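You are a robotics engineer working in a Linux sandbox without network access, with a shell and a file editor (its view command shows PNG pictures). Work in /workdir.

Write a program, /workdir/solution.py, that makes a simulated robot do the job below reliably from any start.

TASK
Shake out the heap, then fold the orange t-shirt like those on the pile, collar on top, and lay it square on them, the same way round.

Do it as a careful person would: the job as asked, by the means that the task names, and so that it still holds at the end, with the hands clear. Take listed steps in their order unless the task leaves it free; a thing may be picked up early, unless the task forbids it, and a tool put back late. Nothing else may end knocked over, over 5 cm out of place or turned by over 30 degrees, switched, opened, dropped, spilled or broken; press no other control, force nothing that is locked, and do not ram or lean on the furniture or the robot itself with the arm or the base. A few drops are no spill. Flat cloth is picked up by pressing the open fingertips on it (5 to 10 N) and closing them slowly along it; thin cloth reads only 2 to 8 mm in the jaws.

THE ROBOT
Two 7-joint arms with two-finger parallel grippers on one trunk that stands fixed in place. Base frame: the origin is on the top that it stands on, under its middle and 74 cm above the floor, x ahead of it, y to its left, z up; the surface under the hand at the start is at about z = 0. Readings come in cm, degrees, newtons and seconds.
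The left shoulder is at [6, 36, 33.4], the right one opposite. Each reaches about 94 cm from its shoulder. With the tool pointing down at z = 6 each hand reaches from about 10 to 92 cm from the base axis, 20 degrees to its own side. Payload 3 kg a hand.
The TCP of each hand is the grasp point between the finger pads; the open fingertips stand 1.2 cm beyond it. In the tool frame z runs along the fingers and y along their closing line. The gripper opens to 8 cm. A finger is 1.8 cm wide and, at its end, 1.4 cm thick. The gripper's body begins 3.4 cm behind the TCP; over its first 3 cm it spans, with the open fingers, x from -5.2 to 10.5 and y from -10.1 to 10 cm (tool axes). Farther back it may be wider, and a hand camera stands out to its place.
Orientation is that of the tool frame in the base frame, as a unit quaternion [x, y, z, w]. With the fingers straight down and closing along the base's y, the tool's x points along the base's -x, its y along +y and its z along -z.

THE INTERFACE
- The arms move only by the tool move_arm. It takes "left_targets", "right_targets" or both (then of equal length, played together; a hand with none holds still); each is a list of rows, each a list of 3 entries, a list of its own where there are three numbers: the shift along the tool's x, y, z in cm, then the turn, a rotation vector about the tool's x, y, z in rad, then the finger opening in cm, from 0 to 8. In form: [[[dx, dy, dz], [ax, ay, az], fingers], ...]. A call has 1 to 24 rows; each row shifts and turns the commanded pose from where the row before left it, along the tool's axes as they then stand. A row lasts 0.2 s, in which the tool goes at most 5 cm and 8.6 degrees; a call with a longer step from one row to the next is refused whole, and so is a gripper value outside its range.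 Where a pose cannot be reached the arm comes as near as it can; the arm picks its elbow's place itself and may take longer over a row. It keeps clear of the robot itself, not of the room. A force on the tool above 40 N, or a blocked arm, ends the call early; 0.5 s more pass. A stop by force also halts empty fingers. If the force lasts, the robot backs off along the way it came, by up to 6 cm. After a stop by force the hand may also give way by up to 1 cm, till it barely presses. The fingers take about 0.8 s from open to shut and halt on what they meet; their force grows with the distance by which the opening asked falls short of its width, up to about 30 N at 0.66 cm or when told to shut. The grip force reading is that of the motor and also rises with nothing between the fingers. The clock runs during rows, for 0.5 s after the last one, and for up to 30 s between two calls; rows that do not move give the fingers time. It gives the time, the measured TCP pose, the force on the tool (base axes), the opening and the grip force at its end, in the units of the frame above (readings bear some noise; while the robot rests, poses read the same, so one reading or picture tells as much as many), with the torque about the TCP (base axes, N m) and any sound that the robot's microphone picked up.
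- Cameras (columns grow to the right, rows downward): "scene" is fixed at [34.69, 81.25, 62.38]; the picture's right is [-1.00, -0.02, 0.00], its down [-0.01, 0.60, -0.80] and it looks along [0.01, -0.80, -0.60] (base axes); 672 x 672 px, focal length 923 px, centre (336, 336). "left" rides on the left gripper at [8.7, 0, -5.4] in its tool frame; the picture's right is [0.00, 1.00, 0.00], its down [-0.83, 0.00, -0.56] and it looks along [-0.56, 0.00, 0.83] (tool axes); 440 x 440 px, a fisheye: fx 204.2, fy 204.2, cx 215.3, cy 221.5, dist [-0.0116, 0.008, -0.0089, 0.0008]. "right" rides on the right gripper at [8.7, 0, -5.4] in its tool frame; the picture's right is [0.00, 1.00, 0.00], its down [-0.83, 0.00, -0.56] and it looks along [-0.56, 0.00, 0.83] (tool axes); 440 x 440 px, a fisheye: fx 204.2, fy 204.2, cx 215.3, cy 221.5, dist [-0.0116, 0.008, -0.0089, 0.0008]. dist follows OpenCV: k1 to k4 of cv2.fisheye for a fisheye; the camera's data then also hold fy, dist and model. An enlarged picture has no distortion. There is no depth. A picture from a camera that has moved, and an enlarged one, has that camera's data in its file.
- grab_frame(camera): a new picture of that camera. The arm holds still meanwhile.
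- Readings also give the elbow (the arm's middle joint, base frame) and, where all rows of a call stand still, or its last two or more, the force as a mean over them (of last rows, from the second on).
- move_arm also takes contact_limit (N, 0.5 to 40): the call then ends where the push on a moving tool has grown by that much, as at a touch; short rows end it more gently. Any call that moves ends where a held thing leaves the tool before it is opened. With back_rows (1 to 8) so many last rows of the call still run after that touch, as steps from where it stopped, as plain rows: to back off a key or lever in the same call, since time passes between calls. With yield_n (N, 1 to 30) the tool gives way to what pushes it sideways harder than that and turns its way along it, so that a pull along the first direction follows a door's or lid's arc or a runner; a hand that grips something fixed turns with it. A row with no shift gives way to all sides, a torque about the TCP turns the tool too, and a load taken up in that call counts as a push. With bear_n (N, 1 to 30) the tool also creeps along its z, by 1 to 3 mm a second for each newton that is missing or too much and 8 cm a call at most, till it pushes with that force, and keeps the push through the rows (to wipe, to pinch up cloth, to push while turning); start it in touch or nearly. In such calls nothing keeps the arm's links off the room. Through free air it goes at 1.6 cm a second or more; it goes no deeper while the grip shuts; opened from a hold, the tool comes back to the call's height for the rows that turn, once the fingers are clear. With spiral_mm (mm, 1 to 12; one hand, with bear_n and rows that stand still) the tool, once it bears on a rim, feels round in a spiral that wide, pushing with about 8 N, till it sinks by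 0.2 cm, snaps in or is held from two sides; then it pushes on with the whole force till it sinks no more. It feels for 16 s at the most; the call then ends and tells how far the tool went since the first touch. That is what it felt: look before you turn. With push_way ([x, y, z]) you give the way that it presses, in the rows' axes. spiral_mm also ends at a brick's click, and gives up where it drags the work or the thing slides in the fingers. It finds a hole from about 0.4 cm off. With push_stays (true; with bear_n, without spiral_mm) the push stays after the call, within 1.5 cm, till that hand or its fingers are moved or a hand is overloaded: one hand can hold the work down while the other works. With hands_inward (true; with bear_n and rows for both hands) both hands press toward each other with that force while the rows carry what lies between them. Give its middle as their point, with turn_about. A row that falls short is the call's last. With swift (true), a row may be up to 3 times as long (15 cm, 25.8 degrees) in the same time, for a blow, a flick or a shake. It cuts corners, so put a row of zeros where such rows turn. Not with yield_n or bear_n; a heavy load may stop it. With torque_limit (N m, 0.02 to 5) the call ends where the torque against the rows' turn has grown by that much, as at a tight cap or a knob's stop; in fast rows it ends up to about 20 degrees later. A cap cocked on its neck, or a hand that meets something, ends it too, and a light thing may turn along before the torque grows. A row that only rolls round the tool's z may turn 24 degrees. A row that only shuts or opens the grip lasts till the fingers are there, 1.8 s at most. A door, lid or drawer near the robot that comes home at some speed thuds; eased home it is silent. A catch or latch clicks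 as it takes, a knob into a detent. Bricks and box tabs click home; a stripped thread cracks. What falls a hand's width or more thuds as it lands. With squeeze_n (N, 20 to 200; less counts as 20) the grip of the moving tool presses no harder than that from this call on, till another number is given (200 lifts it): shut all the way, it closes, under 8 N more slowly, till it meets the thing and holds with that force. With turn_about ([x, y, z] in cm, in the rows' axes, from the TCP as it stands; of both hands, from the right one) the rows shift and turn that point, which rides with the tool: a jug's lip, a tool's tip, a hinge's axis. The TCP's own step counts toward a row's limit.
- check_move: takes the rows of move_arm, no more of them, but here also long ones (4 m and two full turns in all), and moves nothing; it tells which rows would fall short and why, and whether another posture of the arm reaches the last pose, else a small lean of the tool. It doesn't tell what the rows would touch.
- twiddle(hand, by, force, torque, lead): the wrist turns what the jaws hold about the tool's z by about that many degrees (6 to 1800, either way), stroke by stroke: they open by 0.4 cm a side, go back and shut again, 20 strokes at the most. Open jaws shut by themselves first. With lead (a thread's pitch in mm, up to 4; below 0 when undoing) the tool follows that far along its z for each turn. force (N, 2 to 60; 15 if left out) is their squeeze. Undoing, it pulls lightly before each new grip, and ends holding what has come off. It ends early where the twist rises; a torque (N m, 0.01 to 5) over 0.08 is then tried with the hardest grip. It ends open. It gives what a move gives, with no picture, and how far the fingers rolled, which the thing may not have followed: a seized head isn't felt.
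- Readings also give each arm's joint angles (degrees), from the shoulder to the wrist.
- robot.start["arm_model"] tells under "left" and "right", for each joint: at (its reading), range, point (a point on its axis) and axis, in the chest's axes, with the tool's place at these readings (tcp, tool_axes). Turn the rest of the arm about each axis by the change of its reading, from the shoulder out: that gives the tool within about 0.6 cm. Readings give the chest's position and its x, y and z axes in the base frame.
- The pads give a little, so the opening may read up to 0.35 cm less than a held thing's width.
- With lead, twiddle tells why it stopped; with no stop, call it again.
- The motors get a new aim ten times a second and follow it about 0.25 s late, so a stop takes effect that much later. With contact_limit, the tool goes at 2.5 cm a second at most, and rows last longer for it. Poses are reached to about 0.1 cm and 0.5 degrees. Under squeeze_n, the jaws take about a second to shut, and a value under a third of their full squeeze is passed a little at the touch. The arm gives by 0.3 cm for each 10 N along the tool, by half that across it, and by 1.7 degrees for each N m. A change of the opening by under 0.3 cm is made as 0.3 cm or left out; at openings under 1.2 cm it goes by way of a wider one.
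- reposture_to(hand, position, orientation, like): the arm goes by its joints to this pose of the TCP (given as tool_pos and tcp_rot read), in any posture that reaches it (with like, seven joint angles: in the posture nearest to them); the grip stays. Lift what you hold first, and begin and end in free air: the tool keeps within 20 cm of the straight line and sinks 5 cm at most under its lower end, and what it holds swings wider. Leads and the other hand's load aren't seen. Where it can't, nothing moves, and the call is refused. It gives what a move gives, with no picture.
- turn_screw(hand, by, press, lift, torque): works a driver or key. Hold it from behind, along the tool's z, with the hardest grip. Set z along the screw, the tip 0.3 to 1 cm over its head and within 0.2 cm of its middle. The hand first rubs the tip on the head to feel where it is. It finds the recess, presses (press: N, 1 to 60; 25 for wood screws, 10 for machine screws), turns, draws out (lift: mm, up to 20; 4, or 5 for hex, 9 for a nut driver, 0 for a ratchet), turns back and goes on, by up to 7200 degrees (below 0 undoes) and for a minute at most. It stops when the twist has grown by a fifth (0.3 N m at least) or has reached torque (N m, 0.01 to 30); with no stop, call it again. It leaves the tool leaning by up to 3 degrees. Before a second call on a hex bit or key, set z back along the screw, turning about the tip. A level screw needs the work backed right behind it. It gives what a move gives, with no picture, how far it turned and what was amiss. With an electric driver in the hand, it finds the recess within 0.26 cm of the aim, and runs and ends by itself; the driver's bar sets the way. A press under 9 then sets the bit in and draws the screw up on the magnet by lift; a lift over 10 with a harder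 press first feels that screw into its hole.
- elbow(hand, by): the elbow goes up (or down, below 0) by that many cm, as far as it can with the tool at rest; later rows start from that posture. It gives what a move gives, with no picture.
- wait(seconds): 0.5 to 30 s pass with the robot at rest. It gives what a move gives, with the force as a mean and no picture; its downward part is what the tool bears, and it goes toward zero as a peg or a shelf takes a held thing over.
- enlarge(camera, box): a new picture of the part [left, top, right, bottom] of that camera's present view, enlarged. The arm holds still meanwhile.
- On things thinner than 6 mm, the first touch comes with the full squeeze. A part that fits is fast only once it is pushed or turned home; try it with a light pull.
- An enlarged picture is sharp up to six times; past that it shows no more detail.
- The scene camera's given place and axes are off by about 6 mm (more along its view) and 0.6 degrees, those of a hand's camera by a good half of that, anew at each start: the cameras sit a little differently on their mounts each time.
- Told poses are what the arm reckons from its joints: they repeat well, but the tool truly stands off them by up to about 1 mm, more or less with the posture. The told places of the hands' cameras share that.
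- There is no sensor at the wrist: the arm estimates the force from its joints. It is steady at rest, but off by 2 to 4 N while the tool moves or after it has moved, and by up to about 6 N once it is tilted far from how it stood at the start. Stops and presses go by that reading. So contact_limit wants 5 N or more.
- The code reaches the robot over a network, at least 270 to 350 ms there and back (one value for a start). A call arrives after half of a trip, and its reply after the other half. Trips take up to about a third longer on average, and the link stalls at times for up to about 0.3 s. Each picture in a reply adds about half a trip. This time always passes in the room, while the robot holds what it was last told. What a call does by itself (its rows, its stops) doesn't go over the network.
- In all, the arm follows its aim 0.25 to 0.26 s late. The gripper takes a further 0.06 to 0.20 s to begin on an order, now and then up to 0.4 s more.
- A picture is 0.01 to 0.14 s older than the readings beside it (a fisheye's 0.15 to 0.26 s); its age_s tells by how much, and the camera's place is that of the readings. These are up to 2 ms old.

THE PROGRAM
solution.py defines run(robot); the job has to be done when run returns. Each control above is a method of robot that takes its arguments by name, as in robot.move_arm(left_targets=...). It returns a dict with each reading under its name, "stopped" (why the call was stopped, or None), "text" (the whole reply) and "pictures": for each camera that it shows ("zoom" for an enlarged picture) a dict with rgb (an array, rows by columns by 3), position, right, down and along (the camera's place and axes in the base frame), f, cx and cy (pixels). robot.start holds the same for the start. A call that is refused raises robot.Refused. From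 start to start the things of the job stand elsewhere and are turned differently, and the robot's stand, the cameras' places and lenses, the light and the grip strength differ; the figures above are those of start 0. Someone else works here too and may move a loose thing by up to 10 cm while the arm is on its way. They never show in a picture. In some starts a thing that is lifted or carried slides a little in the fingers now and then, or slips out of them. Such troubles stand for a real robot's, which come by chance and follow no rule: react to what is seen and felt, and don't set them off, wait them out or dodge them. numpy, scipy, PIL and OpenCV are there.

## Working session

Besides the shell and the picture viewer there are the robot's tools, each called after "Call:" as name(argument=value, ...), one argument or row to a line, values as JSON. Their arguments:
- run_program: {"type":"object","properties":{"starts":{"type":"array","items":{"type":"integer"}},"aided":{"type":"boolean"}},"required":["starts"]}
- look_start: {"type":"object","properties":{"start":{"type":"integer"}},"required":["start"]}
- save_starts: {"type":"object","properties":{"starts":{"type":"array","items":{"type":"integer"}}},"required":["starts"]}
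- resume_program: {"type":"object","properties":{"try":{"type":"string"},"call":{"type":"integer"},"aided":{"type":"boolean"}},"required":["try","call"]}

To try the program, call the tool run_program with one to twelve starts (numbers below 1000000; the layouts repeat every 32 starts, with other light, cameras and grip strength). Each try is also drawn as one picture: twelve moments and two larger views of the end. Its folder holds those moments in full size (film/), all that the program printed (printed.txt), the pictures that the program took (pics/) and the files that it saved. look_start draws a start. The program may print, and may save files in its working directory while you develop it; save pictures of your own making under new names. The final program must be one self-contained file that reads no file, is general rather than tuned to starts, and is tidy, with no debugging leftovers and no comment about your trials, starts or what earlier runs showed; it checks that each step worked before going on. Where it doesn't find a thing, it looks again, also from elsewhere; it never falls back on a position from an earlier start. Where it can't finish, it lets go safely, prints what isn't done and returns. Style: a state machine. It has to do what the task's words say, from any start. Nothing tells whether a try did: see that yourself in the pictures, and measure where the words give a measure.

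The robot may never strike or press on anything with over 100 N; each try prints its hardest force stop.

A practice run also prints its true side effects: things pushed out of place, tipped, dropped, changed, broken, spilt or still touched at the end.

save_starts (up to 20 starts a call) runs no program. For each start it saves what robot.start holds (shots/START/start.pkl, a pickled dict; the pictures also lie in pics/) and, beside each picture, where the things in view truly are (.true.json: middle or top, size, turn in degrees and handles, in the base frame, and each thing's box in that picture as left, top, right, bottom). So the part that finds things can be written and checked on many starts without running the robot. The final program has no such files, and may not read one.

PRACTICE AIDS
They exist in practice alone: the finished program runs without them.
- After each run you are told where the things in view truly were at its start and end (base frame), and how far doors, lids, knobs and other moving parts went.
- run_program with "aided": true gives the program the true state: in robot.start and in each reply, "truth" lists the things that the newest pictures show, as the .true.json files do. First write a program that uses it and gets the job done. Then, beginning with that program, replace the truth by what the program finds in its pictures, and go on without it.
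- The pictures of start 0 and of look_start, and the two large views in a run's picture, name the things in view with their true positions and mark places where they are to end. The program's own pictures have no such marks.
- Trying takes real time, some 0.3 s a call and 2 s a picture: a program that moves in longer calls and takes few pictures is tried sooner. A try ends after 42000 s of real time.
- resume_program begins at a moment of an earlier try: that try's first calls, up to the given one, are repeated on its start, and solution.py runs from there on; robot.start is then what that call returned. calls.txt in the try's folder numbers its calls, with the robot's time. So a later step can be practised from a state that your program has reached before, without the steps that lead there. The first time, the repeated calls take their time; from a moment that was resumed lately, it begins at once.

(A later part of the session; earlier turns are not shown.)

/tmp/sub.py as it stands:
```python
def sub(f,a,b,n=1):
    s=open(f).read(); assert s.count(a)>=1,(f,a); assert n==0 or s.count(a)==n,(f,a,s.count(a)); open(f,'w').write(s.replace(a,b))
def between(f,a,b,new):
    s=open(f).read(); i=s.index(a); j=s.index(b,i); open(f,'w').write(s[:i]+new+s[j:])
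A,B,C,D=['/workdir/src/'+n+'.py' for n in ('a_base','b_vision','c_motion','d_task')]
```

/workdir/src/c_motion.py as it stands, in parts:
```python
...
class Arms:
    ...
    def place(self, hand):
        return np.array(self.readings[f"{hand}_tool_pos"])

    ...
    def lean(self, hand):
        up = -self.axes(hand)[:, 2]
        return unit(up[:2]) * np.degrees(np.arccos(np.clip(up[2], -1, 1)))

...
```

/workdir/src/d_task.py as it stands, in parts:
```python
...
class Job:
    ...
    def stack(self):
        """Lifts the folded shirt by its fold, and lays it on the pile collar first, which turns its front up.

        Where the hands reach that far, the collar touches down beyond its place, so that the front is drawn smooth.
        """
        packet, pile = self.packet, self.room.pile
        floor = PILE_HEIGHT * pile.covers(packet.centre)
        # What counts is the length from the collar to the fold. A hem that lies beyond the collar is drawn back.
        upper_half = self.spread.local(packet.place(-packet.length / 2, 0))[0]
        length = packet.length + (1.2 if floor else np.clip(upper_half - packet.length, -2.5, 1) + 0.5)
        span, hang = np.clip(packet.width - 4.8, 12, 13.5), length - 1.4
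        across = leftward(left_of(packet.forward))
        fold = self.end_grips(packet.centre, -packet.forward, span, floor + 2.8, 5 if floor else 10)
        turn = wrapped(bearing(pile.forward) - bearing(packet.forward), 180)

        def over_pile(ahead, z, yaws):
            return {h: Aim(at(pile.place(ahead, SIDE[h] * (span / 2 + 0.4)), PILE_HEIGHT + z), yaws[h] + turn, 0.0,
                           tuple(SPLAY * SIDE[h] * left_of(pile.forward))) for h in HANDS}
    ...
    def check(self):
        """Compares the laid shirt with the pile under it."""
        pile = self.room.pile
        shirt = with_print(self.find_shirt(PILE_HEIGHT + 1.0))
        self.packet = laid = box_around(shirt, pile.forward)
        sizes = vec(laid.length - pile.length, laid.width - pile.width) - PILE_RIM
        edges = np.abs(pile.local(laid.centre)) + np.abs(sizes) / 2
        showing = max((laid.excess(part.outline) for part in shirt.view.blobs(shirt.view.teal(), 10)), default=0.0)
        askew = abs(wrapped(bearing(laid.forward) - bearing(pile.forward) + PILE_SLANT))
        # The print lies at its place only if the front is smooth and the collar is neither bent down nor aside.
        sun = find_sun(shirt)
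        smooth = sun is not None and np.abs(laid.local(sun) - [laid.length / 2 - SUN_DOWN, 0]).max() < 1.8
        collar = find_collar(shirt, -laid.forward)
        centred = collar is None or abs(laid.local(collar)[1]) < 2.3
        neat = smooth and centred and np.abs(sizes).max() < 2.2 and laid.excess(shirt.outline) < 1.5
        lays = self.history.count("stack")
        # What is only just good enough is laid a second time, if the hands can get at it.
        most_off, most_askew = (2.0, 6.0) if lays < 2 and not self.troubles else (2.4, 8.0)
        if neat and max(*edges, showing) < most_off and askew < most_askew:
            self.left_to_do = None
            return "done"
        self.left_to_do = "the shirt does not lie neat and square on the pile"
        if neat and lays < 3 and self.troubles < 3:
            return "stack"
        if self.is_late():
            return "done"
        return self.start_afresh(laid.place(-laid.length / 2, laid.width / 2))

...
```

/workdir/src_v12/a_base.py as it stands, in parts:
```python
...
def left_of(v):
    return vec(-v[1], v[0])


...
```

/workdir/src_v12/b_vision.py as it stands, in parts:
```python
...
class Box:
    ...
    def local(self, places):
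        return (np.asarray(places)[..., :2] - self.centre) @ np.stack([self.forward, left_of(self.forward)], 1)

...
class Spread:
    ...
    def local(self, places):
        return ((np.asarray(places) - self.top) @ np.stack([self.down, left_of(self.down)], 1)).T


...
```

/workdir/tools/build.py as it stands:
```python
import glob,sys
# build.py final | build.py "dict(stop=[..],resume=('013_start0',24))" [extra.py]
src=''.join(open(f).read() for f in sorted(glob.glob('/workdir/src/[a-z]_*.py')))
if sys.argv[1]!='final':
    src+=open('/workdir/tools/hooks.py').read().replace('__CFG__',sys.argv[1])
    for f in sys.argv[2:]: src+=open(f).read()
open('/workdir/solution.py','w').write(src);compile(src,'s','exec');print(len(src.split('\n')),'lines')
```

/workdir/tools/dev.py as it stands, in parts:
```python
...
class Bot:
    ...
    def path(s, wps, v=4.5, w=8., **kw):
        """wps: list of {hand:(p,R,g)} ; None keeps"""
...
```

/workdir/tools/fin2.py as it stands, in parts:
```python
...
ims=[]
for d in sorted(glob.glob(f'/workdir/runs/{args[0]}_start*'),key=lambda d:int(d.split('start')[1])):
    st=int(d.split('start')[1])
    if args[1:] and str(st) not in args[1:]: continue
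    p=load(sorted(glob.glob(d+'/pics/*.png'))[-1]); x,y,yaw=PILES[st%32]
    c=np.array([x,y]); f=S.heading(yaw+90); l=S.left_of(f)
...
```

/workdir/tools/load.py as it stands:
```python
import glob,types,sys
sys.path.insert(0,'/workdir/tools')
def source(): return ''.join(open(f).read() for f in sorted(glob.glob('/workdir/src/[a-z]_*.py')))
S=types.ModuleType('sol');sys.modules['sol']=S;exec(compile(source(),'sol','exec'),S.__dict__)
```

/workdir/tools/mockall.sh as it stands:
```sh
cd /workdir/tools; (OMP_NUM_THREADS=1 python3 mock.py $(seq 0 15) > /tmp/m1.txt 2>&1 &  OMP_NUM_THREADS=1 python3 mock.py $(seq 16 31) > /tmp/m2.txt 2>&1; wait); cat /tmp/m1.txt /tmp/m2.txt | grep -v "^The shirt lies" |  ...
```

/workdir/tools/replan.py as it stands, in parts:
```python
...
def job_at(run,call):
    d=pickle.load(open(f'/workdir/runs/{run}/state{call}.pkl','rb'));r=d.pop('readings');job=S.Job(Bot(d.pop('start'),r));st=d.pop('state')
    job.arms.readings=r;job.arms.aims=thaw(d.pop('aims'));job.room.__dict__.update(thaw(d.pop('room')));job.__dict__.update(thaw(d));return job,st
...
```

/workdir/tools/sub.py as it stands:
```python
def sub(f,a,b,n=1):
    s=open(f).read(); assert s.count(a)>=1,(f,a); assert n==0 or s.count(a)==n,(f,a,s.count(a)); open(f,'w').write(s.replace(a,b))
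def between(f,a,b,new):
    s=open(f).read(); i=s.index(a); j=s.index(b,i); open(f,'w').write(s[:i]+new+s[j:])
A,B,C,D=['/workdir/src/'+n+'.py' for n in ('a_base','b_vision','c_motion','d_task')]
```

```bash
cd /workdir && cat > /tmp/rp.py <<'EOF'
import sys,numpy as np
sys.path.insert(0,'/workdir/tools')
from replan import job_at,S,Bot
for a in sys.argv[1:]:
    d,c=a.split(':'); job,st=job_at(d,c); bot=job.arms.robot; bot.show=False; job.arms.twist=lambda h:0
    old=bot.move_arm
    def mv(**k):
        r=dict(old(**k))
        for h in S.HANDS:
            if k.get('bear_n'): r[h+'_contact_force']=[0,0,12.]
            r[h+'_finger_gap']=max(r[h+'_finger_gap'],.7)
        bot.r=r; return r
    bot.move_arm=mv
    lg=job.let_go
    def let_go(*p,**k):
        pile=job.room.pile
        print(a,'packet %.1f x %.1f'%(job.packet.length,job.packet.width),'pile',pile.centre,*[f"{h} {pile.local(job.arms.place(h))} z {job.arms.place(h)[2]:.1f} lean {job.arms.lean(h)@np.stack([pile.forward,S.left_of(pile.forward)],1)}" for h in S.HANDS]); lg(*p,**k)
    job.let_go=let_go
    try: job.stack()
    except S.Trouble as e: print(a,'TROUBLE',e)
EOF
python3 /tmp/rp.py 030_start513:88 030_start513:101 030_start516:88 030_start516:100 030_start518:103 030_start521:145 031_start526:100; sed -n 35,46p runs/030_start513/notes.txt | cut -c1-200; sed -n 35,46p runs/030_start516/notes.txt | cut -c1-200;  sed -n 35,60p runs/030_start518/notes.txt | cut -c1-200
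```

```text
030_start513:88 packet 22.0 x 17.2 pile [ 31.3 -38.5] left [-5.   6.6] z 7.4 lean [ 4.9 15. ] right [-5.  -6.6] z 7.4 lean [ 10.4 -39.9]
030_start513:101 packet 21.0 x 16.3 pile [ 31.3 -38.5] left [-5.5  6.4] z 7.4 lean [ 9.8 20.1] right [-5.4 -6.4] z 7.4 lean [ 15.4 -39.9]
030_start516:88 packet 21.7 x 17.5 pile [ 41.6 -37.1] left [-5.5  6.8] z 7.4 lean [ 1.9 20.5] right [-5.4 -6.8] z 7.4 lean [  3.8 -24.7]
030_start516:100 packet 20.8 x 17.7 pile [ 41.6 -37.1] left [-5.7  6.9] z 7.4 lean [ 1.9 20.5] right [-5.7 -6.9] z 7.4 lean [ -0.4 -30.4]
030_start518:103 packet 21.0 x 17.4 pile [ 34.8 -45.8] left [-5.1  6.7] z 7.4 lean [20.6 20.6] right [-5.8 -6.7] z 7.4 lean [ -1.2 -25.5]
030_start521:145 packet 20.9 x 17.8 pile [ 30.3 -42.4] left [-4.5  6.9] z 7.4 lean [32.5 14. ] right [-5.2 -6.9] z 7.4 lean [ 13.1 -21.3]
031_start526:100 packet 22.3 x 17.4 pile [ 40.6 -29.6] left [-5.6  6.7] z 7.4 lean [-1.4 22.3] right [-4.9 -6.7] z 7.4 lean [ 20.  -34.6]
== stack call 88 t 206.1 real 3659
== check call 96 t 238.2 real 4624
   packet Box(centre=([ 29.1, -38.3]), forward=([ 1. , -0.1]), length=(21.04), width=(16.31))
   excess 0.9 off [-2.2  0.2] turn -6.1 pile 21.1 17.1 sun [-12.9   0.5]
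   open 0.23 top 8.1 neck [38.7, -38.7, 4.9]
== stack call 101 t 244.9 real 4658
== check call 110 t 279.1 real 5331
   packet Box(centre=([ 35.3, -38.8]), forward=([ 1., -0.]), length=(17.48), width=(14.69))
   excess 3.3 off [ 4.  -0.3] turn -1.7 pile 21.1 17.1 sun False
   open 0.24 top 8.6 neck [42.9, -38.9, 6.1]
== hang call 116 t 287.6 real 5354
== inspect call 127 t 332.6 real 5946
== stack call 88 t 211.8 real 3701
== check call 96 t 242.2 real 4506
   packet Box(centre=([ 39.5, -36.5]), forward=([ 1. , -0.2]), length=(20.82), width=(17.70))
   excess 0.6 off [-2.1  0.2] turn -3.0 pile 21.3 17.3 sun [-12.8   0. ]
   open 0.24 top 8.2 neck [48.8, -39.4, 5.0]
== stack call 100 t 248.2 real 4532
== check call 111 t 292.1 real 5366
   packet Box(centre=([ 43.5, -37.6]), forward=([ 1. , -0.2]), length=(21.40), width=(17.82))
   excess 0.5 off [ 2.  -0.2] turn -3.9 pile 21.3 17.3 sun [-13.7   0.4]
   open 0.25 top 7.9 neck [53.2, -39.7, 5.7]
== stack call 88 t 195.8 real 3070
== check call 96 t 223.9 real 4151
   packet Box(centre=([ 32. , -46.1]), forward=([1. , 0.3]), length=(20.95), width=(17.35))
   excess 0.8 off [-2.8  0.4] turn 1.2 pile 21.2 17.4 sun [-13.7   0.8]
   open 0.24 top 8.1 neck [41.2, -42.7, 5.5]
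== stack call 103 t 233.1 real 4181
   TROUBLE a pinch caught too little cloth
== recover call 109 t 251.0 real 4524
== check call 112 t 266.3 real 4927
   packet Box(centre=([ 31.9, -46. ]), forward=([1. , 0.3]), length=(21.02), width=(17.29))
   excess 0.8 off [-2.9  0.5] turn 1.4 pile 21.2 17.4 sun [-13.9   0.6]
   open 0.24 top 8.2 neck [40.7, -42.4, 5.7]
== stack call 116 t 273.2 real 4952
   TROUBLE a pinch caught too little cloth
== recover call 121 t 291.1 real 5181
== check call 124 t 296.3 real 5306
   packet Box(centre=([ 31.8, -46.2]), forward=([1. , 0.3]), length=(20.97), width=(17.17))
   excess 0.7 off [-3.1  0.4] turn 1.8 pile 21.2 17.4 sun [-14.4   0.6]
   open 0.24 top 8.4 neck [40.2, -42.5, 5.9]
== stack call 129 t 305.8 real 5336
```

```bash
cd /workdir && python3 - <<'EOF'
import sys
sys.path.insert(0,'/workdir/tools')
from sub import *
sub(D,'(1.2 if floor else np.clip','(1.8 if floor else np.clip')
sub(D,'else (2.4, 8.0)','else (2.4, 9.0)')
EOF
awk 'length>120' src/*.py; bash tools/mockall.sh 60 | awk '{print $4,$5}' | sort | uniq -c; grep -h -v "^The shirt lies" /tmp/m1.txt /tmp/m2.txt | cut -c1-110 | head -40
```

```text
     32 ['stack', 'check']
0 wall 65 ['stack', 'check'] 16 N 30 T 7.0 top 13,2 L 43  rl lr g40.9 END rows 649 calls 102 cpu 16 | _hem.pin
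1 wall 65 ['stack', 'check'] 16 N 30 T 7.0 top 13,0 L 43  rl lr g40.9 END rows 649 calls 102 cpu 16 | _hem.pin
2 wall 65 ['stack', 'check'] 16 N 30 T 7.0 top 13,0 L 43  rl lr g40.9 END rows 654 calls 102 cpu 16 | hang.pin
3 wall 75 ['stack', 'check'] 16 N 30 T 13.5 top 20,2 L 43  rl lr g41.1 END rows 659 calls 103 cpu 16 | _hem.pi
4 wall 70 ['stack', 'check'] 16 N 30 T 11.0 top 18,1 L 43  rl lr g40.9 END rows 649 calls 102 cpu 16 | _hem.pi
5 wall 65 ['stack', 'check'] 16 N 30 T 7.0 top 13,0 L 43  rl lr g40.8 END rows 654 calls 102 cpu 17 | _hem.pin
6 wall 75 ['stack', 'check'] 16 N 30 T 13.5 top 20,0 L 43  rl lr g41.1 END rows 661 calls 102 cpu 17 | _hem.pi
7 wall 65 ['stack', 'check'] 16 N 30 T 7.0 top 13,4 L 43  rl lr g41.1 END rows 665 calls 102 cpu 16 | _hem.pin
8 wall 70 ['stack', 'check'] 16 N 30 T 11.0 top 18,4 L 43  rl lr g40.8 END rows 643 calls 102 cpu 16 | _hem.pi
9 wall 55 ['stack', 'check'] 18 N 22 T 7.0 top 11,0 L 34  rl lr draw10@34 g31.8 END rows 719 calls 114 cpu 18 
10 wall 60 ['stack', 'check'] 18 N 27 T 7.0 top 11,2 L 39  rl lr draw5@35 g36.3 END rows 710 calls 114 cpu 14 
11 wall 50 ['stack', 'check'] 18 N 22 T 7.0 top 7,0 L 32  rl lr draw11@32 g30.4 END rows 837 calls 120 cpu 16 
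12 wall 75 ['stack', 'check'] 16 N 30 T 13.5 top 20,0 L 43  rl lr g40.9 END rows 662 calls 102 cpu 12 | _hem.p
13 wall 65 ['stack', 'check'] 16 N 30 T 7.0 top 13,2 L 43  rl lr g40.8 END rows 643 calls 102 cpu 12 | _hem.pi
14 wall 75 ['stack', 'check'] 16 N 30 T 13.5 top 20,12 L 43  rl rl g40.8 END rows 705 calls 104 cpu 11 | _hem.
15 wall 75 ['stack', 'check'] 16 N 30 T 13.5 top 20,0 L 43  rl lr g41.1 END rows 656 calls 102 cpu 12 | _hem.p
16 wall 70 ['stack', 'check'] 16 N 30 T 11.0 top 18,13 L 43  rl rl g40.9 END rows 712 calls 105 cpu 17 | _hem.
17 wall 65 ['stack', 'check'] 16 N 30 T 7.0 top 13,0 L 43  rl lr g40.9 END rows 661 calls 104 cpu 16 | _hem.pi
18 wall 55 ['stack', 'check'] 18 N 22 T 7.0 top 11,7 L 34  rl lr draw10@34 g31.8 END rows 773 calls 116 cpu 21
19 wall 65 ['stack', 'check'] 16 N 30 T 7.0 top 13,0 L 43  rl lr g40.8 END rows 652 calls 103 cpu 15 | _hem.pi
20 wall 65 ['stack', 'check'] 16 N 30 T 7.0 top 13,0 L 43  rl lr g40.8 END rows 654 calls 102 cpu 16 | _hem.pi
21 wall 65 ['stack', 'check'] 16 N 30 T 7.0 top 13,4 L 43  rl lr g40.8 END rows 648 calls 102 cpu 17 | _hem.pi
22 wall 75 ['stack', 'check'] 16 N 30 T 13.5 top 20,0 L 43  rl lr g40.9 END rows 659 calls 103 cpu 17 | _hem.p
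23 wall 75 ['stack', 'check'] 16 N 30 T 13.5 top 20,0 L 43  rl lr g40.8 END rows 660 calls 102 cpu 17 | _hem.p
24 wall 75 ['stack', 'check'] 16 N 30 T 13.5 top 20,3 L 43  rl lr g40.8 END rows 667 calls 102 cpu 16 | _hem.p
25 wall 65 ['stack', 'check'] 16 N 30 T 7.0 top 13,1 L 43  rl lr g40.8 END rows 653 calls 102 cpu 12 | _hem.pi
26 wall 65 ['stack', 'check'] 16 N 30 T 7.0 top 13,0 L 43  rl lr g40.8 END rows 660 calls 102 cpu 11 | _hem.pi
27 wall 75 ['stack', 'check'] 16 N 30 T 13.5 top 20,0 L 43  rl lr g41.0 END rows 654 calls 102 cpu 11 | _hem.p
28 wall 75 ['stack', 'check'] 16 N 30 T 13.5 top 20,3 L 43  rl lr g40.8 END rows 662 calls 102 cpu 12 | _hem.p
29 wall 50 ['stack', 'check'] 18 N 22 T 7.0 top 7,0 L 32  rl lr draw11@32 g30.4 END rows 830 calls 119 cpu 17 
30 wall 55 ['stack', 'check'] 18 N 22 T 8.5 top 11,15 L 34  rl rl draw10@34 g31.9 END rows 827 calls 118 cpu 1
31 wall 75 ['stack', 'check'] 16 N 30 T 13.5 top 20,4 L 43  rl lr g40.9 END rows 658 calls 102 cpu 11 | _hem.p
```

```bash
cd /workdir && python3 tools/build.py final && rm -rf src_v13 && cp -r src src_v13 && cp solution.py solution_v13.py && diff solution_v12.py solution.py
```

```text
1501 lines
801c801,805
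<         self.move([{**{h: self.aims[h].to(self.place(h)) for h in grips}, "rows": 7}], keep_lean=True, bear_n=force)
---
>         for _ in range(2):
>             self.move([{**{h: self.aims[h].to(self.place(h)) for h in grips}, "rows": 7}], keep_lean=True, bear_n=force)
>             # A hand that is still sinking would gather less cloth than the other.
>             if all(up @ self.readings[f"{hand}_contact_force"] > 0.55 * force for hand, up in ups.items()):
>                 break
822a827
> CLOTH_BEYOND_TCP = 1.7  # where held cloth leaves the fingers
824,825c829,831
< TIME_FOR_FRESH_STARTS = 650.0
< TIME_LIMIT = 1000.0
---
> PILE_SLANT = 1.5        # the top shirt's sides run this much askew of the pile
> TIME_FOR_FRESH_STARTS = 850.0
> TIME_LIMIT = 1500.0
1036c1042,1043
<         good = [index for index in np.argsort(efforts) if efforts[index] < efforts.min() + 10 + 20 * self.troubles]
---
>         bearable = efforts.min() + 10 + 20 * min(self.troubles, 4)
>         good = [index for index in np.argsort(efforts) if efforts[index] < bearable]
1258c1265
<         if spread.length < 30 or abs(bearing(spread.down)) > 20 or self.troubles > 3:
---
>         if spread.length < 30 or abs(bearing(spread.down)) > 20 or self.troubles > 6:
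1383c1390
<         length = packet.length + (1.2 if floor else np.clip(upper_half - packet.length, -2.5, 1) + 0.5)
---
>         length = packet.length + (1.8 if floor else np.clip(upper_half - packet.length, -2.5, 1) + 0.5)
1412c1419,1423
<         self.carry(plan[5:], slack=4.0, speed=3.0)
---
>         # A hand that has to lean along the pile holds the cloth off its TCP, which would turn the shirt.
>         axes = self.arms.plan(self.arms.track(plan[5:], 3.0), HANDS)
>         shifts = {h: at(-CLOTH_BEYOND_TCP * (axes[h][-1][:2, 2] @ pile.forward) * pile.forward, 0) for h in HANDS}
>         ending = [{h: aim.to(aim.place + shifts[h]) for h, aim in step.items()} for step in plan[-2:]]
>         self.carry(plan[5:-2] + ending, slack=4.0, speed=3.0)
1425c1436
<         askew = abs(wrapped(bearing(laid.forward) - bearing(pile.forward)))
---
>         askew = abs(wrapped(bearing(laid.forward) - bearing(pile.forward) + PILE_SLANT))
1433c1444,1446
<         if neat and max(*edges, showing) < (2.0 if lays < 2 else 2.4) and askew < 8:
---
>         # What is only just good enough is laid a second time, if the hands can get at it.
>         most_off, most_askew = (2.0, 6.0) if lays < 2 and not self.troubles else (2.4, 9.0)
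>         if neat and max(*edges, showing) < most_off and askew < most_askew:
```

Call:
run_program(
  starts=[592,593,594,595,596,597,609,615,616,617,618,622],
)

```text
start 592: the program ran to its end; ended at 690 s after 280 calls; force stops 0; side effects: none; picture: runs/035_start592/film.png
truly, at the start (base frame, cm): orange t-shirt middle [40.4, 46.8, 3.2], its own corners (two of the hem, then the upper outer ends) [[31.6, 46.8, 0.2], [39.2, 47.3, 0.1], [43.0, 36.2, 0.1], [36.0, 55.1, 0.1]], the middle of its top edge [48.5, 42.4, 0.2], 21% lying open
truly, at the end (base frame, cm): orange t-shirt middle [47.5, -26.3, 5.7], its own corners (two of the hem, then the upper outer ends) [[59.9, -24.7, 4.7], [56.7, -29.7, 5.0], [45.5, -30.2, 5.3], [48.7, -22.2, 5.4]], the middle of its top edge [57.7, -29.4, 4.8], 23% lying open; folded teal t-shirt middle [49.1, -26.2, 3.1], turned -105.0 degrees; folded white t-shirt middle [48.9, -25.9, 1.0], turned -108.0 degrees; flowerpot middle [48.0, -49.5, 4.5], turned 180.0 degrees
The shirt lies folded on the pile.

start 593: the program ran to its end; ended at 291 s after 125 calls; force stops 0; side effects: none; picture: runs/035_start593/film.png
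truly, at the start (base frame, cm): orange t-shirt middle [37.1, 32.5, 3.2], its own corners (two of the hem, then the upper outer ends) [[29.7, 27.8, 0.2], [35.9, 32.3, 0.1], [45.1, 24.9, 0.1], [29.0, 37.1, 0.1]], the middle of its top edge [46.4, 33.1, 0.2], 21% lying open
truly, at the end (base frame, cm): orange t-shirt middle [35.4, -43.7, 5.8], its own corners (two of the hem, then the upper outer ends) [[44.7, -46.6, 4.7], [41.8, -49.7, 5.4], [34.7, -49.6, 7.1], [38.0, -39.3, 5.2]], the middle of its top edge [45.5, -48.2, 4.3], 25% lying open; folded teal t-shirt middle [36.6, -43.4, 3.1], turned -119.0 degrees; folded white t-shirt middle [36.4, -42.6, 1.0], turned -122.0 degrees; flowerpot middle [43.0, -64.5, 4.5], turned -180.0 degrees; yellow peg middle [30.5, -60.5, 0.8], turned -10.0 degrees
The shirt lies folded on the pile.

start 594: the program ran to its end; ended at 321 s after 141 calls; force stops 0; side effects: none; picture: runs/035_start594/film.png
truly, at the start (base frame, cm): orange t-shirt middle [35.4, 44.5, 3.2], its own corners (two of the hem, then the upper outer ends) [[26.7, 45.1, 0.2], [34.4, 45.1, 0.1], [37.4, 33.7, 0.1], [31.6, 53.0, 0.1]], the middle of its top edge [43.3, 39.5, 0.2], 21% lying open
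truly, at the end (base frame, cm): orange t-shirt middle [32.3, -31.0, 5.7], its own corners (two of the hem, then the upper outer ends) [[39.4, -24.2, 4.6], [41.4, -33.8, 4.9], [39.1, -35.7, 5.7], [30.7, -25.2, 5.2]], the middle of its top edge [43.4, -26.4, 4.3], 27% lying open; folded teal t-shirt middle [32.9, -31.0, 3.1], turned -81.0 degrees; folded white t-shirt middle [32.8, -30.1, 1.0], turned -84.0 degrees; flowerpot middle [33.0, -54.5, 4.5], turned 180.0 degrees; yellow peg middle [20.5, -50.5, 0.8], turned -10.0 degrees
The shirt lies folded on the pile.

start 595: the program ran to its end; ended at 354 s after 144 calls; force stops 0; side effects: none; picture: runs/035_start595/film.png
truly, at the start (base frame, cm): orange t-shirt middle [42.6, 32.5, 3.2], its own corners (two of the hem, then the upper outer ends) [[34.2, 30.0, 0.2], [41.4, 32.7, 0.1], [48.1, 23.0, 0.1], [36.1, 39.2, 0.1]], the middle of its top edge [51.7, 30.5, 0.2], 21% lying open
truly, at the end (base frame, cm): orange t-shirt middle [45.4, -40.0, 5.8], its own corners (two of the hem, then the upper outer ends) [[53.6, -36.1, 4.9], [56.1, -43.0, 4.6], [49.5, -43.8, 6.8], [45.9, -34.2, 6.3]], the middle of its top edge [56.1, -37.7, 4.4], 25% lying open; folded teal t-shirt middle [45.7, -39.9, 3.1], turned -81.0 degrees; folded white t-shirt middle [45.7, -39.0, 1.0], turned -83.0 degrees; flowerpot middle [43.0, -64.5, 4.5], turned 180.0 degrees
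The shirt lies folded on the pile.

start 596: the program ran to its end; ended at 278 s after 136 calls; force stops 0; side effects: none; picture: runs/035_start596/film.png
truly, at the start (base frame, cm): orange t-shirt middle [45.5, 29.5, 3.2], its own corners (two of the hem, then the upper outer ends) [[36.8, 29.0, 0.2], [44.3, 29.9, 0.1], [48.7, 18.9, 0.1], [40.7, 37.5, 0.1]], the middle of its top edge [53.9, 25.4, 0.2], 20% lying open
truly, at the end (base frame, cm): orange t-shirt middle [34.4, -44.4, 5.8], its own corners (two of the hem, then the upper outer ends) [[43.9, -41.8, 5.2], [43.1, -46.7, 4.6], [36.7, -47.8, 5.9], [36.0, -39.6, 5.2]], the middle of its top edge [45.1, -41.6, 4.3], 25% lying open; folded teal t-shirt middle [36.0, -43.6, 3.1], turned -81.0 degrees; folded white t-shirt middle [36.0, -42.6, 1.0], turned -83.0 degrees; flowerpot middle [43.0, -64.5, 4.5], turned -180.0 degrees; yellow peg middle [30.5, -60.5, 0.8], turned -10.0 degrees; pink peg middle [31.0, -67.5, 0.8], turned 10.0 degrees
The shirt lies folded on the pile.

start 597: the program ran to its end; ended at 289 s after 133 calls; force stops 0; side effects: none; picture: runs/035_start597/film.png
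truly, at the start (base frame, cm): orange t-shirt middle [35.4, 41.3, 3.2], its own corners (two of the hem, then the upper outer ends) [[27.1, 38.6, 0.2], [34.2, 41.5, 0.1], [41.3, 32.0, 0.1], [28.7, 47.8, 0.1]], the middle of its top edge [44.6, 39.6, 0.2], 21% lying open
truly, at the end (base frame, cm): orange t-shirt middle [32.5, -34.9, 5.8], its own corners (two of the hem, then the upper outer ends) [[42.1, -30.1, 4.4], [40.4, -36.2, 6.4], [33.5, -39.7, 7.0], [34.7, -29.9, 5.2]], the middle of its top edge [42.5, -30.5, 4.7], 24% lying open; folded teal t-shirt middle [32.8, -34.4, 3.1], turned -75.0 degrees; folded white t-shirt middle [32.7, -33.5, 1.0], turned -78.0 degrees; flowerpot middle [43.0, -59.5, 4.5], turned -180.0 degrees; yellow peg middle [30.5, -55.5, 0.8], turned -10.0 degrees
The shirt lies folded on the pile.

start 609: the program ran to its end; ended at 1330 s after 556 calls; force stops 1, the hardest at 49 N; side effects: none; picture: runs/035_start609/film.png
truly, at the start (base frame, cm): orange t-shirt middle [42.3, 29.1, 3.2], its own corners (two of the hem, then the upper outer ends) [[33.7, 27.2, 0.2], [41.1, 29.4, 0.1], [47.2, 19.3, 0.1], [36.2, 36.2, 0.1]], the middle of its top edge [51.2, 26.5, 0.2], 21% lying open
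truly, at the end (base frame, cm): orange t-shirt middle [28.8, -38.8, 5.8], its own corners (two of the hem, then the upper outer ends) [[22.7, -35.1, 6.5], [31.2, -33.2, 5.6], [42.9, -47.4, 3.9], [41.5, -35.7, 4.3]], the middle of its top edge [24.9, -40.6, 5.8], 28% lying open; folded teal t-shirt middle [31.7, -38.0, 3.1], turned -92.0 degrees; folded white t-shirt middle [31.5, -37.9, 1.0], turned -95.0 degrees; flowerpot middle [43.0, -64.5, 4.5], turned -180.0 degrees; yellow peg middle [30.5, -60.5, 0.8], turned -10.0 degrees
hang: a hand did not get to its place
spread_out: stopped in row 3 (left hand): the force on the tool passed its limit at 49 N (the readings are from after the stop); the commanded pose is now the measured one
fold_side: a pinch caught too little cloth
fold_side: a pinch caught too little cloth
Not done: the shirt does not lie neat and square on the pile.

start 615: the program ran to its end; ended at 348 s after 147 calls; force stops 0; side effects: none; picture: runs/035_start615/film.png
truly, at the start (base frame, cm): orange t-shirt middle [44.8, 46.2, 3.2], its own corners (two of the hem, then the upper outer ends) [[36.1, 45.4, 0.2], [43.7, 46.6, 0.1], [48.4, 35.8, 0.1], [39.7, 54.0, 0.1]], the middle of its top edge [53.4, 42.5, 0.2], 21% lying open
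truly, at the end (base frame, cm): orange t-shirt middle [42.0, -34.3, 5.7], its own corners (two of the hem, then the upper outer ends) [[54.1, -32.3, 4.8], [50.3, -37.4, 5.5], [41.9, -41.3, 5.3], [44.4, -32.7, 6.0]], the middle of its top edge [52.4, -36.0, 4.7], 26% lying open; folded teal t-shirt middle [43.3, -33.0, 3.1], turned -95.0 degrees; folded white t-shirt middle [43.1, -33.1, 1.0], turned -98.0 degrees; flowerpot middle [43.0, -54.5, 4.5], turned -180.0 degrees; yellow peg middle [30.5, -50.5, 0.8], turned -10.0 degrees
The shirt lies folded on the pile.

start 616: the program ran to its end; ended at 332 s after 147 calls; force stops 0; side effects: none; picture: runs/035_start616/film.png
truly, at the start (base frame, cm): orange t-shirt middle [42.3, 37.8, 3.2], its own corners (two of the hem, then the upper outer ends) [[33.8, 35.8, 0.2], [41.1, 38.0, 0.1], [47.3, 28.0, 0.1], [36.1, 44.9, 0.1]], the middle of its top edge [51.2, 35.3, 0.2], 21% lying open
truly, at the end (base frame, cm): orange t-shirt middle [29.5, -35.9, 5.7], its own corners (two of the hem, then the upper outer ends) [[37.2, -28.8, 4.5], [38.4, -37.1, 4.7], [33.0, -39.8, 6.4], [31.2, -30.1, 5.8]], the middle of its top edge [40.5, -33.1, 4.3], 25% lying open; folded teal t-shirt middle [30.9, -36.0, 3.1], turned -71.0 degrees; folded white t-shirt middle [30.7, -35.4, 1.0], turned -74.0 degrees; yellow peg middle [35.5, -55.5, 0.8], turned -10.0 degrees; flowerpot middle [48.0, -59.5, 4.5], turned 180.0 degrees
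The shirt lies folded on the pile.

start 617: the program ran to its end; ended at 328 s after 140 calls; force stops 0; side effects: none; picture: runs/035_start617/film.png
truly, at the start (base frame, cm): orange t-shirt middle [30.5, 31.9, 3.2], its own corners (two of the hem, then the upper outer ends) [[22.9, 27.6, 0.2], [29.3, 31.8, 0.1], [38.0, 23.9, 0.1], [22.6, 37.0, 0.1]], the middle of its top edge [39.8, 32.0, 0.2], 21% lying open
truly, at the end (base frame, cm): orange t-shirt middle [30.7, -41.7, 5.8], its own corners (two of the hem, then the upper outer ends) [[37.0, -37.0, 4.6], [40.8, -42.1, 4.5], [34.8, -44.1, 5.2], [27.9, -36.0, 5.6]], the middle of its top edge [41.8, -37.7, 3.6], 25% lying open; folded teal t-shirt middle [30.8, -42.1, 3.1], turned -70.0 degrees; folded white t-shirt middle [30.6, -41.7, 1.0], turned -72.0 degrees; flowerpot middle [33.0, -64.5, 4.5], turned 180.0 degrees; yellow peg middle [20.5, -60.5, 0.8], turned -10.0 degrees
The shirt lies folded on the pile.

start 618: the program ran to its end; ended at 362 s after 163 calls; force stops 0; side effects: none; picture: runs/035_start618/film.png
truly, at the start (base frame, cm): orange t-shirt middle [31.1, 38.5, 3.2], its own corners (two of the hem, then the upper outer ends) [[22.8, 35.8, 0.2], [29.9, 38.7, 0.1], [36.9, 29.2, 0.1], [24.5, 45.1, 0.1]], the middle of its top edge [40.3, 36.8, 0.2], 20% lying open
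truly, at the end (base frame, cm): orange t-shirt middle [32.6, -36.4, 5.7], its own corners (two of the hem, then the upper outer ends) [[41.4, -31.0, 4.8], [44.6, -36.1, 5.5], [32.7, -40.5, 5.3], [29.0, -31.7, 5.1]], the middle of its top edge [42.1, -31.6, 5.6], 24% lying open; folded teal t-shirt middle [33.1, -36.6, 3.1], turned -71.0 degrees; folded white t-shirt middle [32.9, -36.0, 1.0], turned -74.0 degrees; flowerpot middle [38.0, -59.5, 4.5], turned -180.0 degrees; yellow peg middle [25.5, -55.5, 0.8], turned -10.0 degrees
The shirt lies folded on the pile.

start 622: the program ran to its end; ended at 288 s after 121 calls; force stops 0; side effects: none; picture: runs/035_start622/film.png
truly, at the start (base frame, cm): orange t-shirt middle [52.2, 40.0, 3.2], its own corners (two of the hem, then the upper outer ends) [[43.6, 38.2, 0.2], [51.0, 40.2, 0.1], [57.0, 30.1, 0.1], [46.3, 47.2, 0.1]], the middle of its top edge [61.1, 37.3, 0.2], 21% lying open
truly, at the end (base frame, cm): orange t-shirt middle [40.5, -28.4, 5.9], its own corners (two of the hem, then the upper outer ends) [[49.7, -31.0, 4.7], [44.2, -37.2, 4.5], [39.2, -31.3, 6.4], [45.1, -25.6, 5.4]], the middle of its top edge [50.1, -33.5, 4.3], 25% lying open; folded teal t-shirt middle [41.0, -29.4, 3.1], turned -122.0 degrees; folded white t-shirt middle [40.9, -28.6, 1.0], turned -124.0 degrees; flowerpot middle [53.0, -54.5, 4.5], turned 180.0 degrees; yellow peg middle [40.5, -50.5, 0.8], turned -10.0 degrees
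The shirt lies folded on the pile.
```

```bash
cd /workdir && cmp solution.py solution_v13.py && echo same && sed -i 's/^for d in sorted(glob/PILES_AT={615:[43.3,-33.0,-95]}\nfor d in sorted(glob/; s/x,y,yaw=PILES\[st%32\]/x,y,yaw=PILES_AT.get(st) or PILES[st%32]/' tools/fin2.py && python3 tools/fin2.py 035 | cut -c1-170
```

```text
same
592 beyond pile box (collar,fold,left,right) [-1.0 -1.3 -0.9  0.1] LxW 20.6 18.1 box 20.4 16.1 off [ 0.2 -0.2] turn 4.5 out 0.7 collar False
593 beyond pile box (collar,fold,left,right) [-0.2 -0.9 -1.4 -0.1] LxW 21.9 17.4 box 21.6 16.4 off [ 0.4 -0.6] turn 1.4 out 0.6 collar 0.5
594 beyond pile box (collar,fold,left,right) [ 0.4 -0.7  0.9  0.1] LxW 22.6 20.0 box 21.7 18.0 off [ 0.5  0.3] turn 5.7 out 1.0 collar False
595 beyond pile box (collar,fold,left,right) [ 0.1 -1.3 -0.2 -0.2] LxW 21.7 18.4 box 21.3 17.5 off [ 0.7 -0.2] turn 2.6 out 0.5 collar False
596 beyond pile box (collar,fold,left,right) [-1.2  0.9 -0.7 -0.1] LxW 22.6 18.1 box 22.5 16.9 off [-0.9 -0.5] turn -1.3 out 0.6 collar 1.5
597 beyond pile box (collar,fold,left,right) [-0.7 -1.0 -0.8  0.2] LxW 21.2 18.2 box 20.9 16.9 off [ 0.3 -0.4] turn 1.3 out 0.9 collar False
609 beyond pile box (collar,fold,left,right) [-1.0  0.2  3.5  2.0] LxW 22.1 24.4 box 23.8 18.9 off [ 0.1 -1.0] turn -13.4 out 2.8 collar False
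615 beyond pile box (collar,fold,left,right) [-0.2 -0.1 -1.2  1.4] LxW 22.6 19.1 box 21.7 17.9 off [ 0.2 -1.2] turn -3.0 out 0.4 collar -0.6
616 beyond pile box (collar,fold,left,right) [-0.3  0.2  0.2 -1.4] LxW 22.8 17.7 box 22.2 17.0 off [-0.2  0.9] turn -3.0 out 0.5 collar -0.5
617 beyond pile box (collar,fold,left,right) [ 0.6 -2.0  0.0 -1.3] LxW 21.4 17.6 box 21.4 16.1 off [ 1.4  0.4] turn -1.9 out 1.2 collar 0.6
618 beyond pile box (collar,fold,left,right) [ 0.5 -1.5 -0.5 -0.3] LxW 21.9 18.1 box 21.4 16.3 off [ 1.0  0.3] turn 4.1 out 0.7 collar 0.9
622 beyond pile box (collar,fold,left,right) [-0.5 -0.4  0.8 -0.6] LxW 22.1 19.2 box 21.8 17.0 off [-0.1  1.2] turn 4.9 out 0.8 collar -0.2
```

View /workdir/viz/a.png

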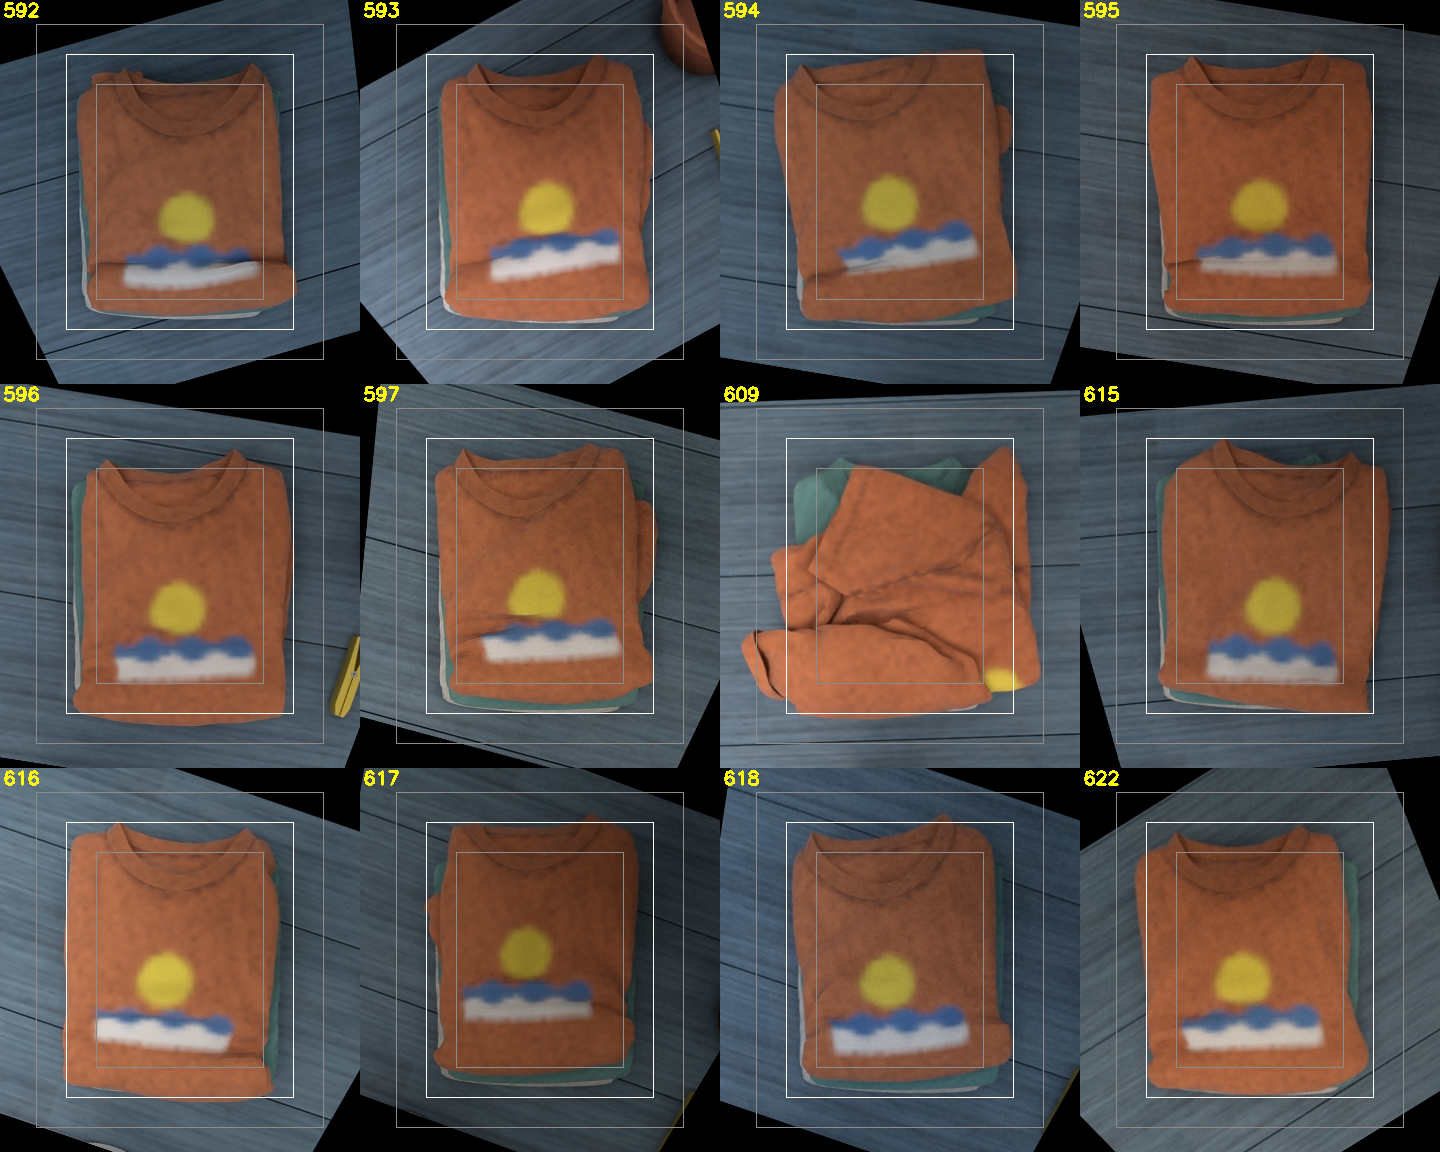

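```bash
cd /workdir && cmp solution.py solution_v13.py && echo same && wc -l solution.py && ls -d */ | head -50 && ls -d */035* 2>/dev/null; cat tools/seq2.py | head -40
```

```text
same
1500 solution.py
pics/
runs/
shots/
src/
src_v1/
src_v10/
src_v11/
src_v12/
src_v13/
src_v2/
src_v3/
src_v4/
src_v5/
src_v6/
src_v7/
src_v8/
src_v8b/
src_v9/
start0/
tools/
viz/
runs/035_start592
runs/035_start593
runs/035_start594
runs/035_start595
runs/035_start596
runs/035_start597
runs/035_start609
runs/035_start615
runs/035_start616
runs/035_start617
runs/035_start618
runs/035_start622
# seq2.py RUNDIR[:from:to].. s= per= : zoom pictures of final-build tries, from above, centred on the shirt
import sys,glob,json,numpy as np,cv2
sys.path.insert(0,'/workdir/tools')
from geo import top
from seq import load
from load import S
opt=dict(a.split('=') for a in sys.argv[1:] if '=' in a); s=float(opt.get('s',5)); per=int(opt.get('per',6)); h=float(opt.get('h',25)); w=float(opt.get('w',h))
ims=[]
for a in [a for a in sys.argv[1:] if '=' not in a]:
    d,*r=a.split(':'); lo,hi=map(int,r) if r else (0,999)
    col=S.PlanView(load(f'/workdir/runs/{d}/pics/000_right.png'),0,(22,48,-10,50)).table_colour
    for f in sorted(glob.glob(f'/workdir/runs/{d}/pics/*_zoom.png')):
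        n=int(f.split('/')[-1][:3])
        if not lo<=n<=hi: continue
        p=load(f); v=S.PlanView(p,1,(2,75,-60,55),col); b=v.blobs(v.orange(),100)
        if not b: continue
        c=(b[0].outline.max(0)+b[0].outline.min(0))/2
        im=top(p,1.0,c[0]-h,c[0]+h,c[1]-w,c[1]+w,s)[:int(2*h*s)-1,:int(2*w*s)-1].copy()
        cv2.putText(im,f'{d[-3:]}@{n} {b[0].outline[:,0].min():.0f}-{b[0].outline[:,0].max():.0f}',(3,16),0,.5,(255,255,0),1); ims.append(im)
while len(ims)>per and len(ims)%per: ims.append(0*ims[0])
out=np.vstack([np.hstack(ims[i:i+per]) for i in range(0,len(ims),per)])
cv2.imwrite('/workdir/viz/a.png',out[...,::-1]);print(out.shape)
```

```bash
cd /workdir && grep -nE "open\(|np\.load|pickle|imwrite|truth|start [0-9]|trial|debug|DEBUG" solution.py | head -20; for d in $(find . -maxdepth 2 -type d -name '035_start609' -o -maxdepth 2 -type d -name '035_start615'); do echo == $d; ls $d; cat $d/printed.txt | tail -60; done
```

```text
1181:    def shake_open(self):
== ./runs/035_start615
calls.txt
film
film.png
pics
printed.txt
solution.py
The shirt lies folded on the pile.
== ./runs/035_start609
calls.txt
film
film.png
pics
printed.txt
solution.py
hang: a hand did not get to its place
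spread_out: stopped in row 3 (left hand): the force on the tool passed its limit at 49 N (the readings are from after the stop); the commanded pose is now the measured one
fold_side: a pinch caught too little cloth
fold_side: a pinch caught too little cloth
Not done: the shirt does not lie neat and square on the pile.
```

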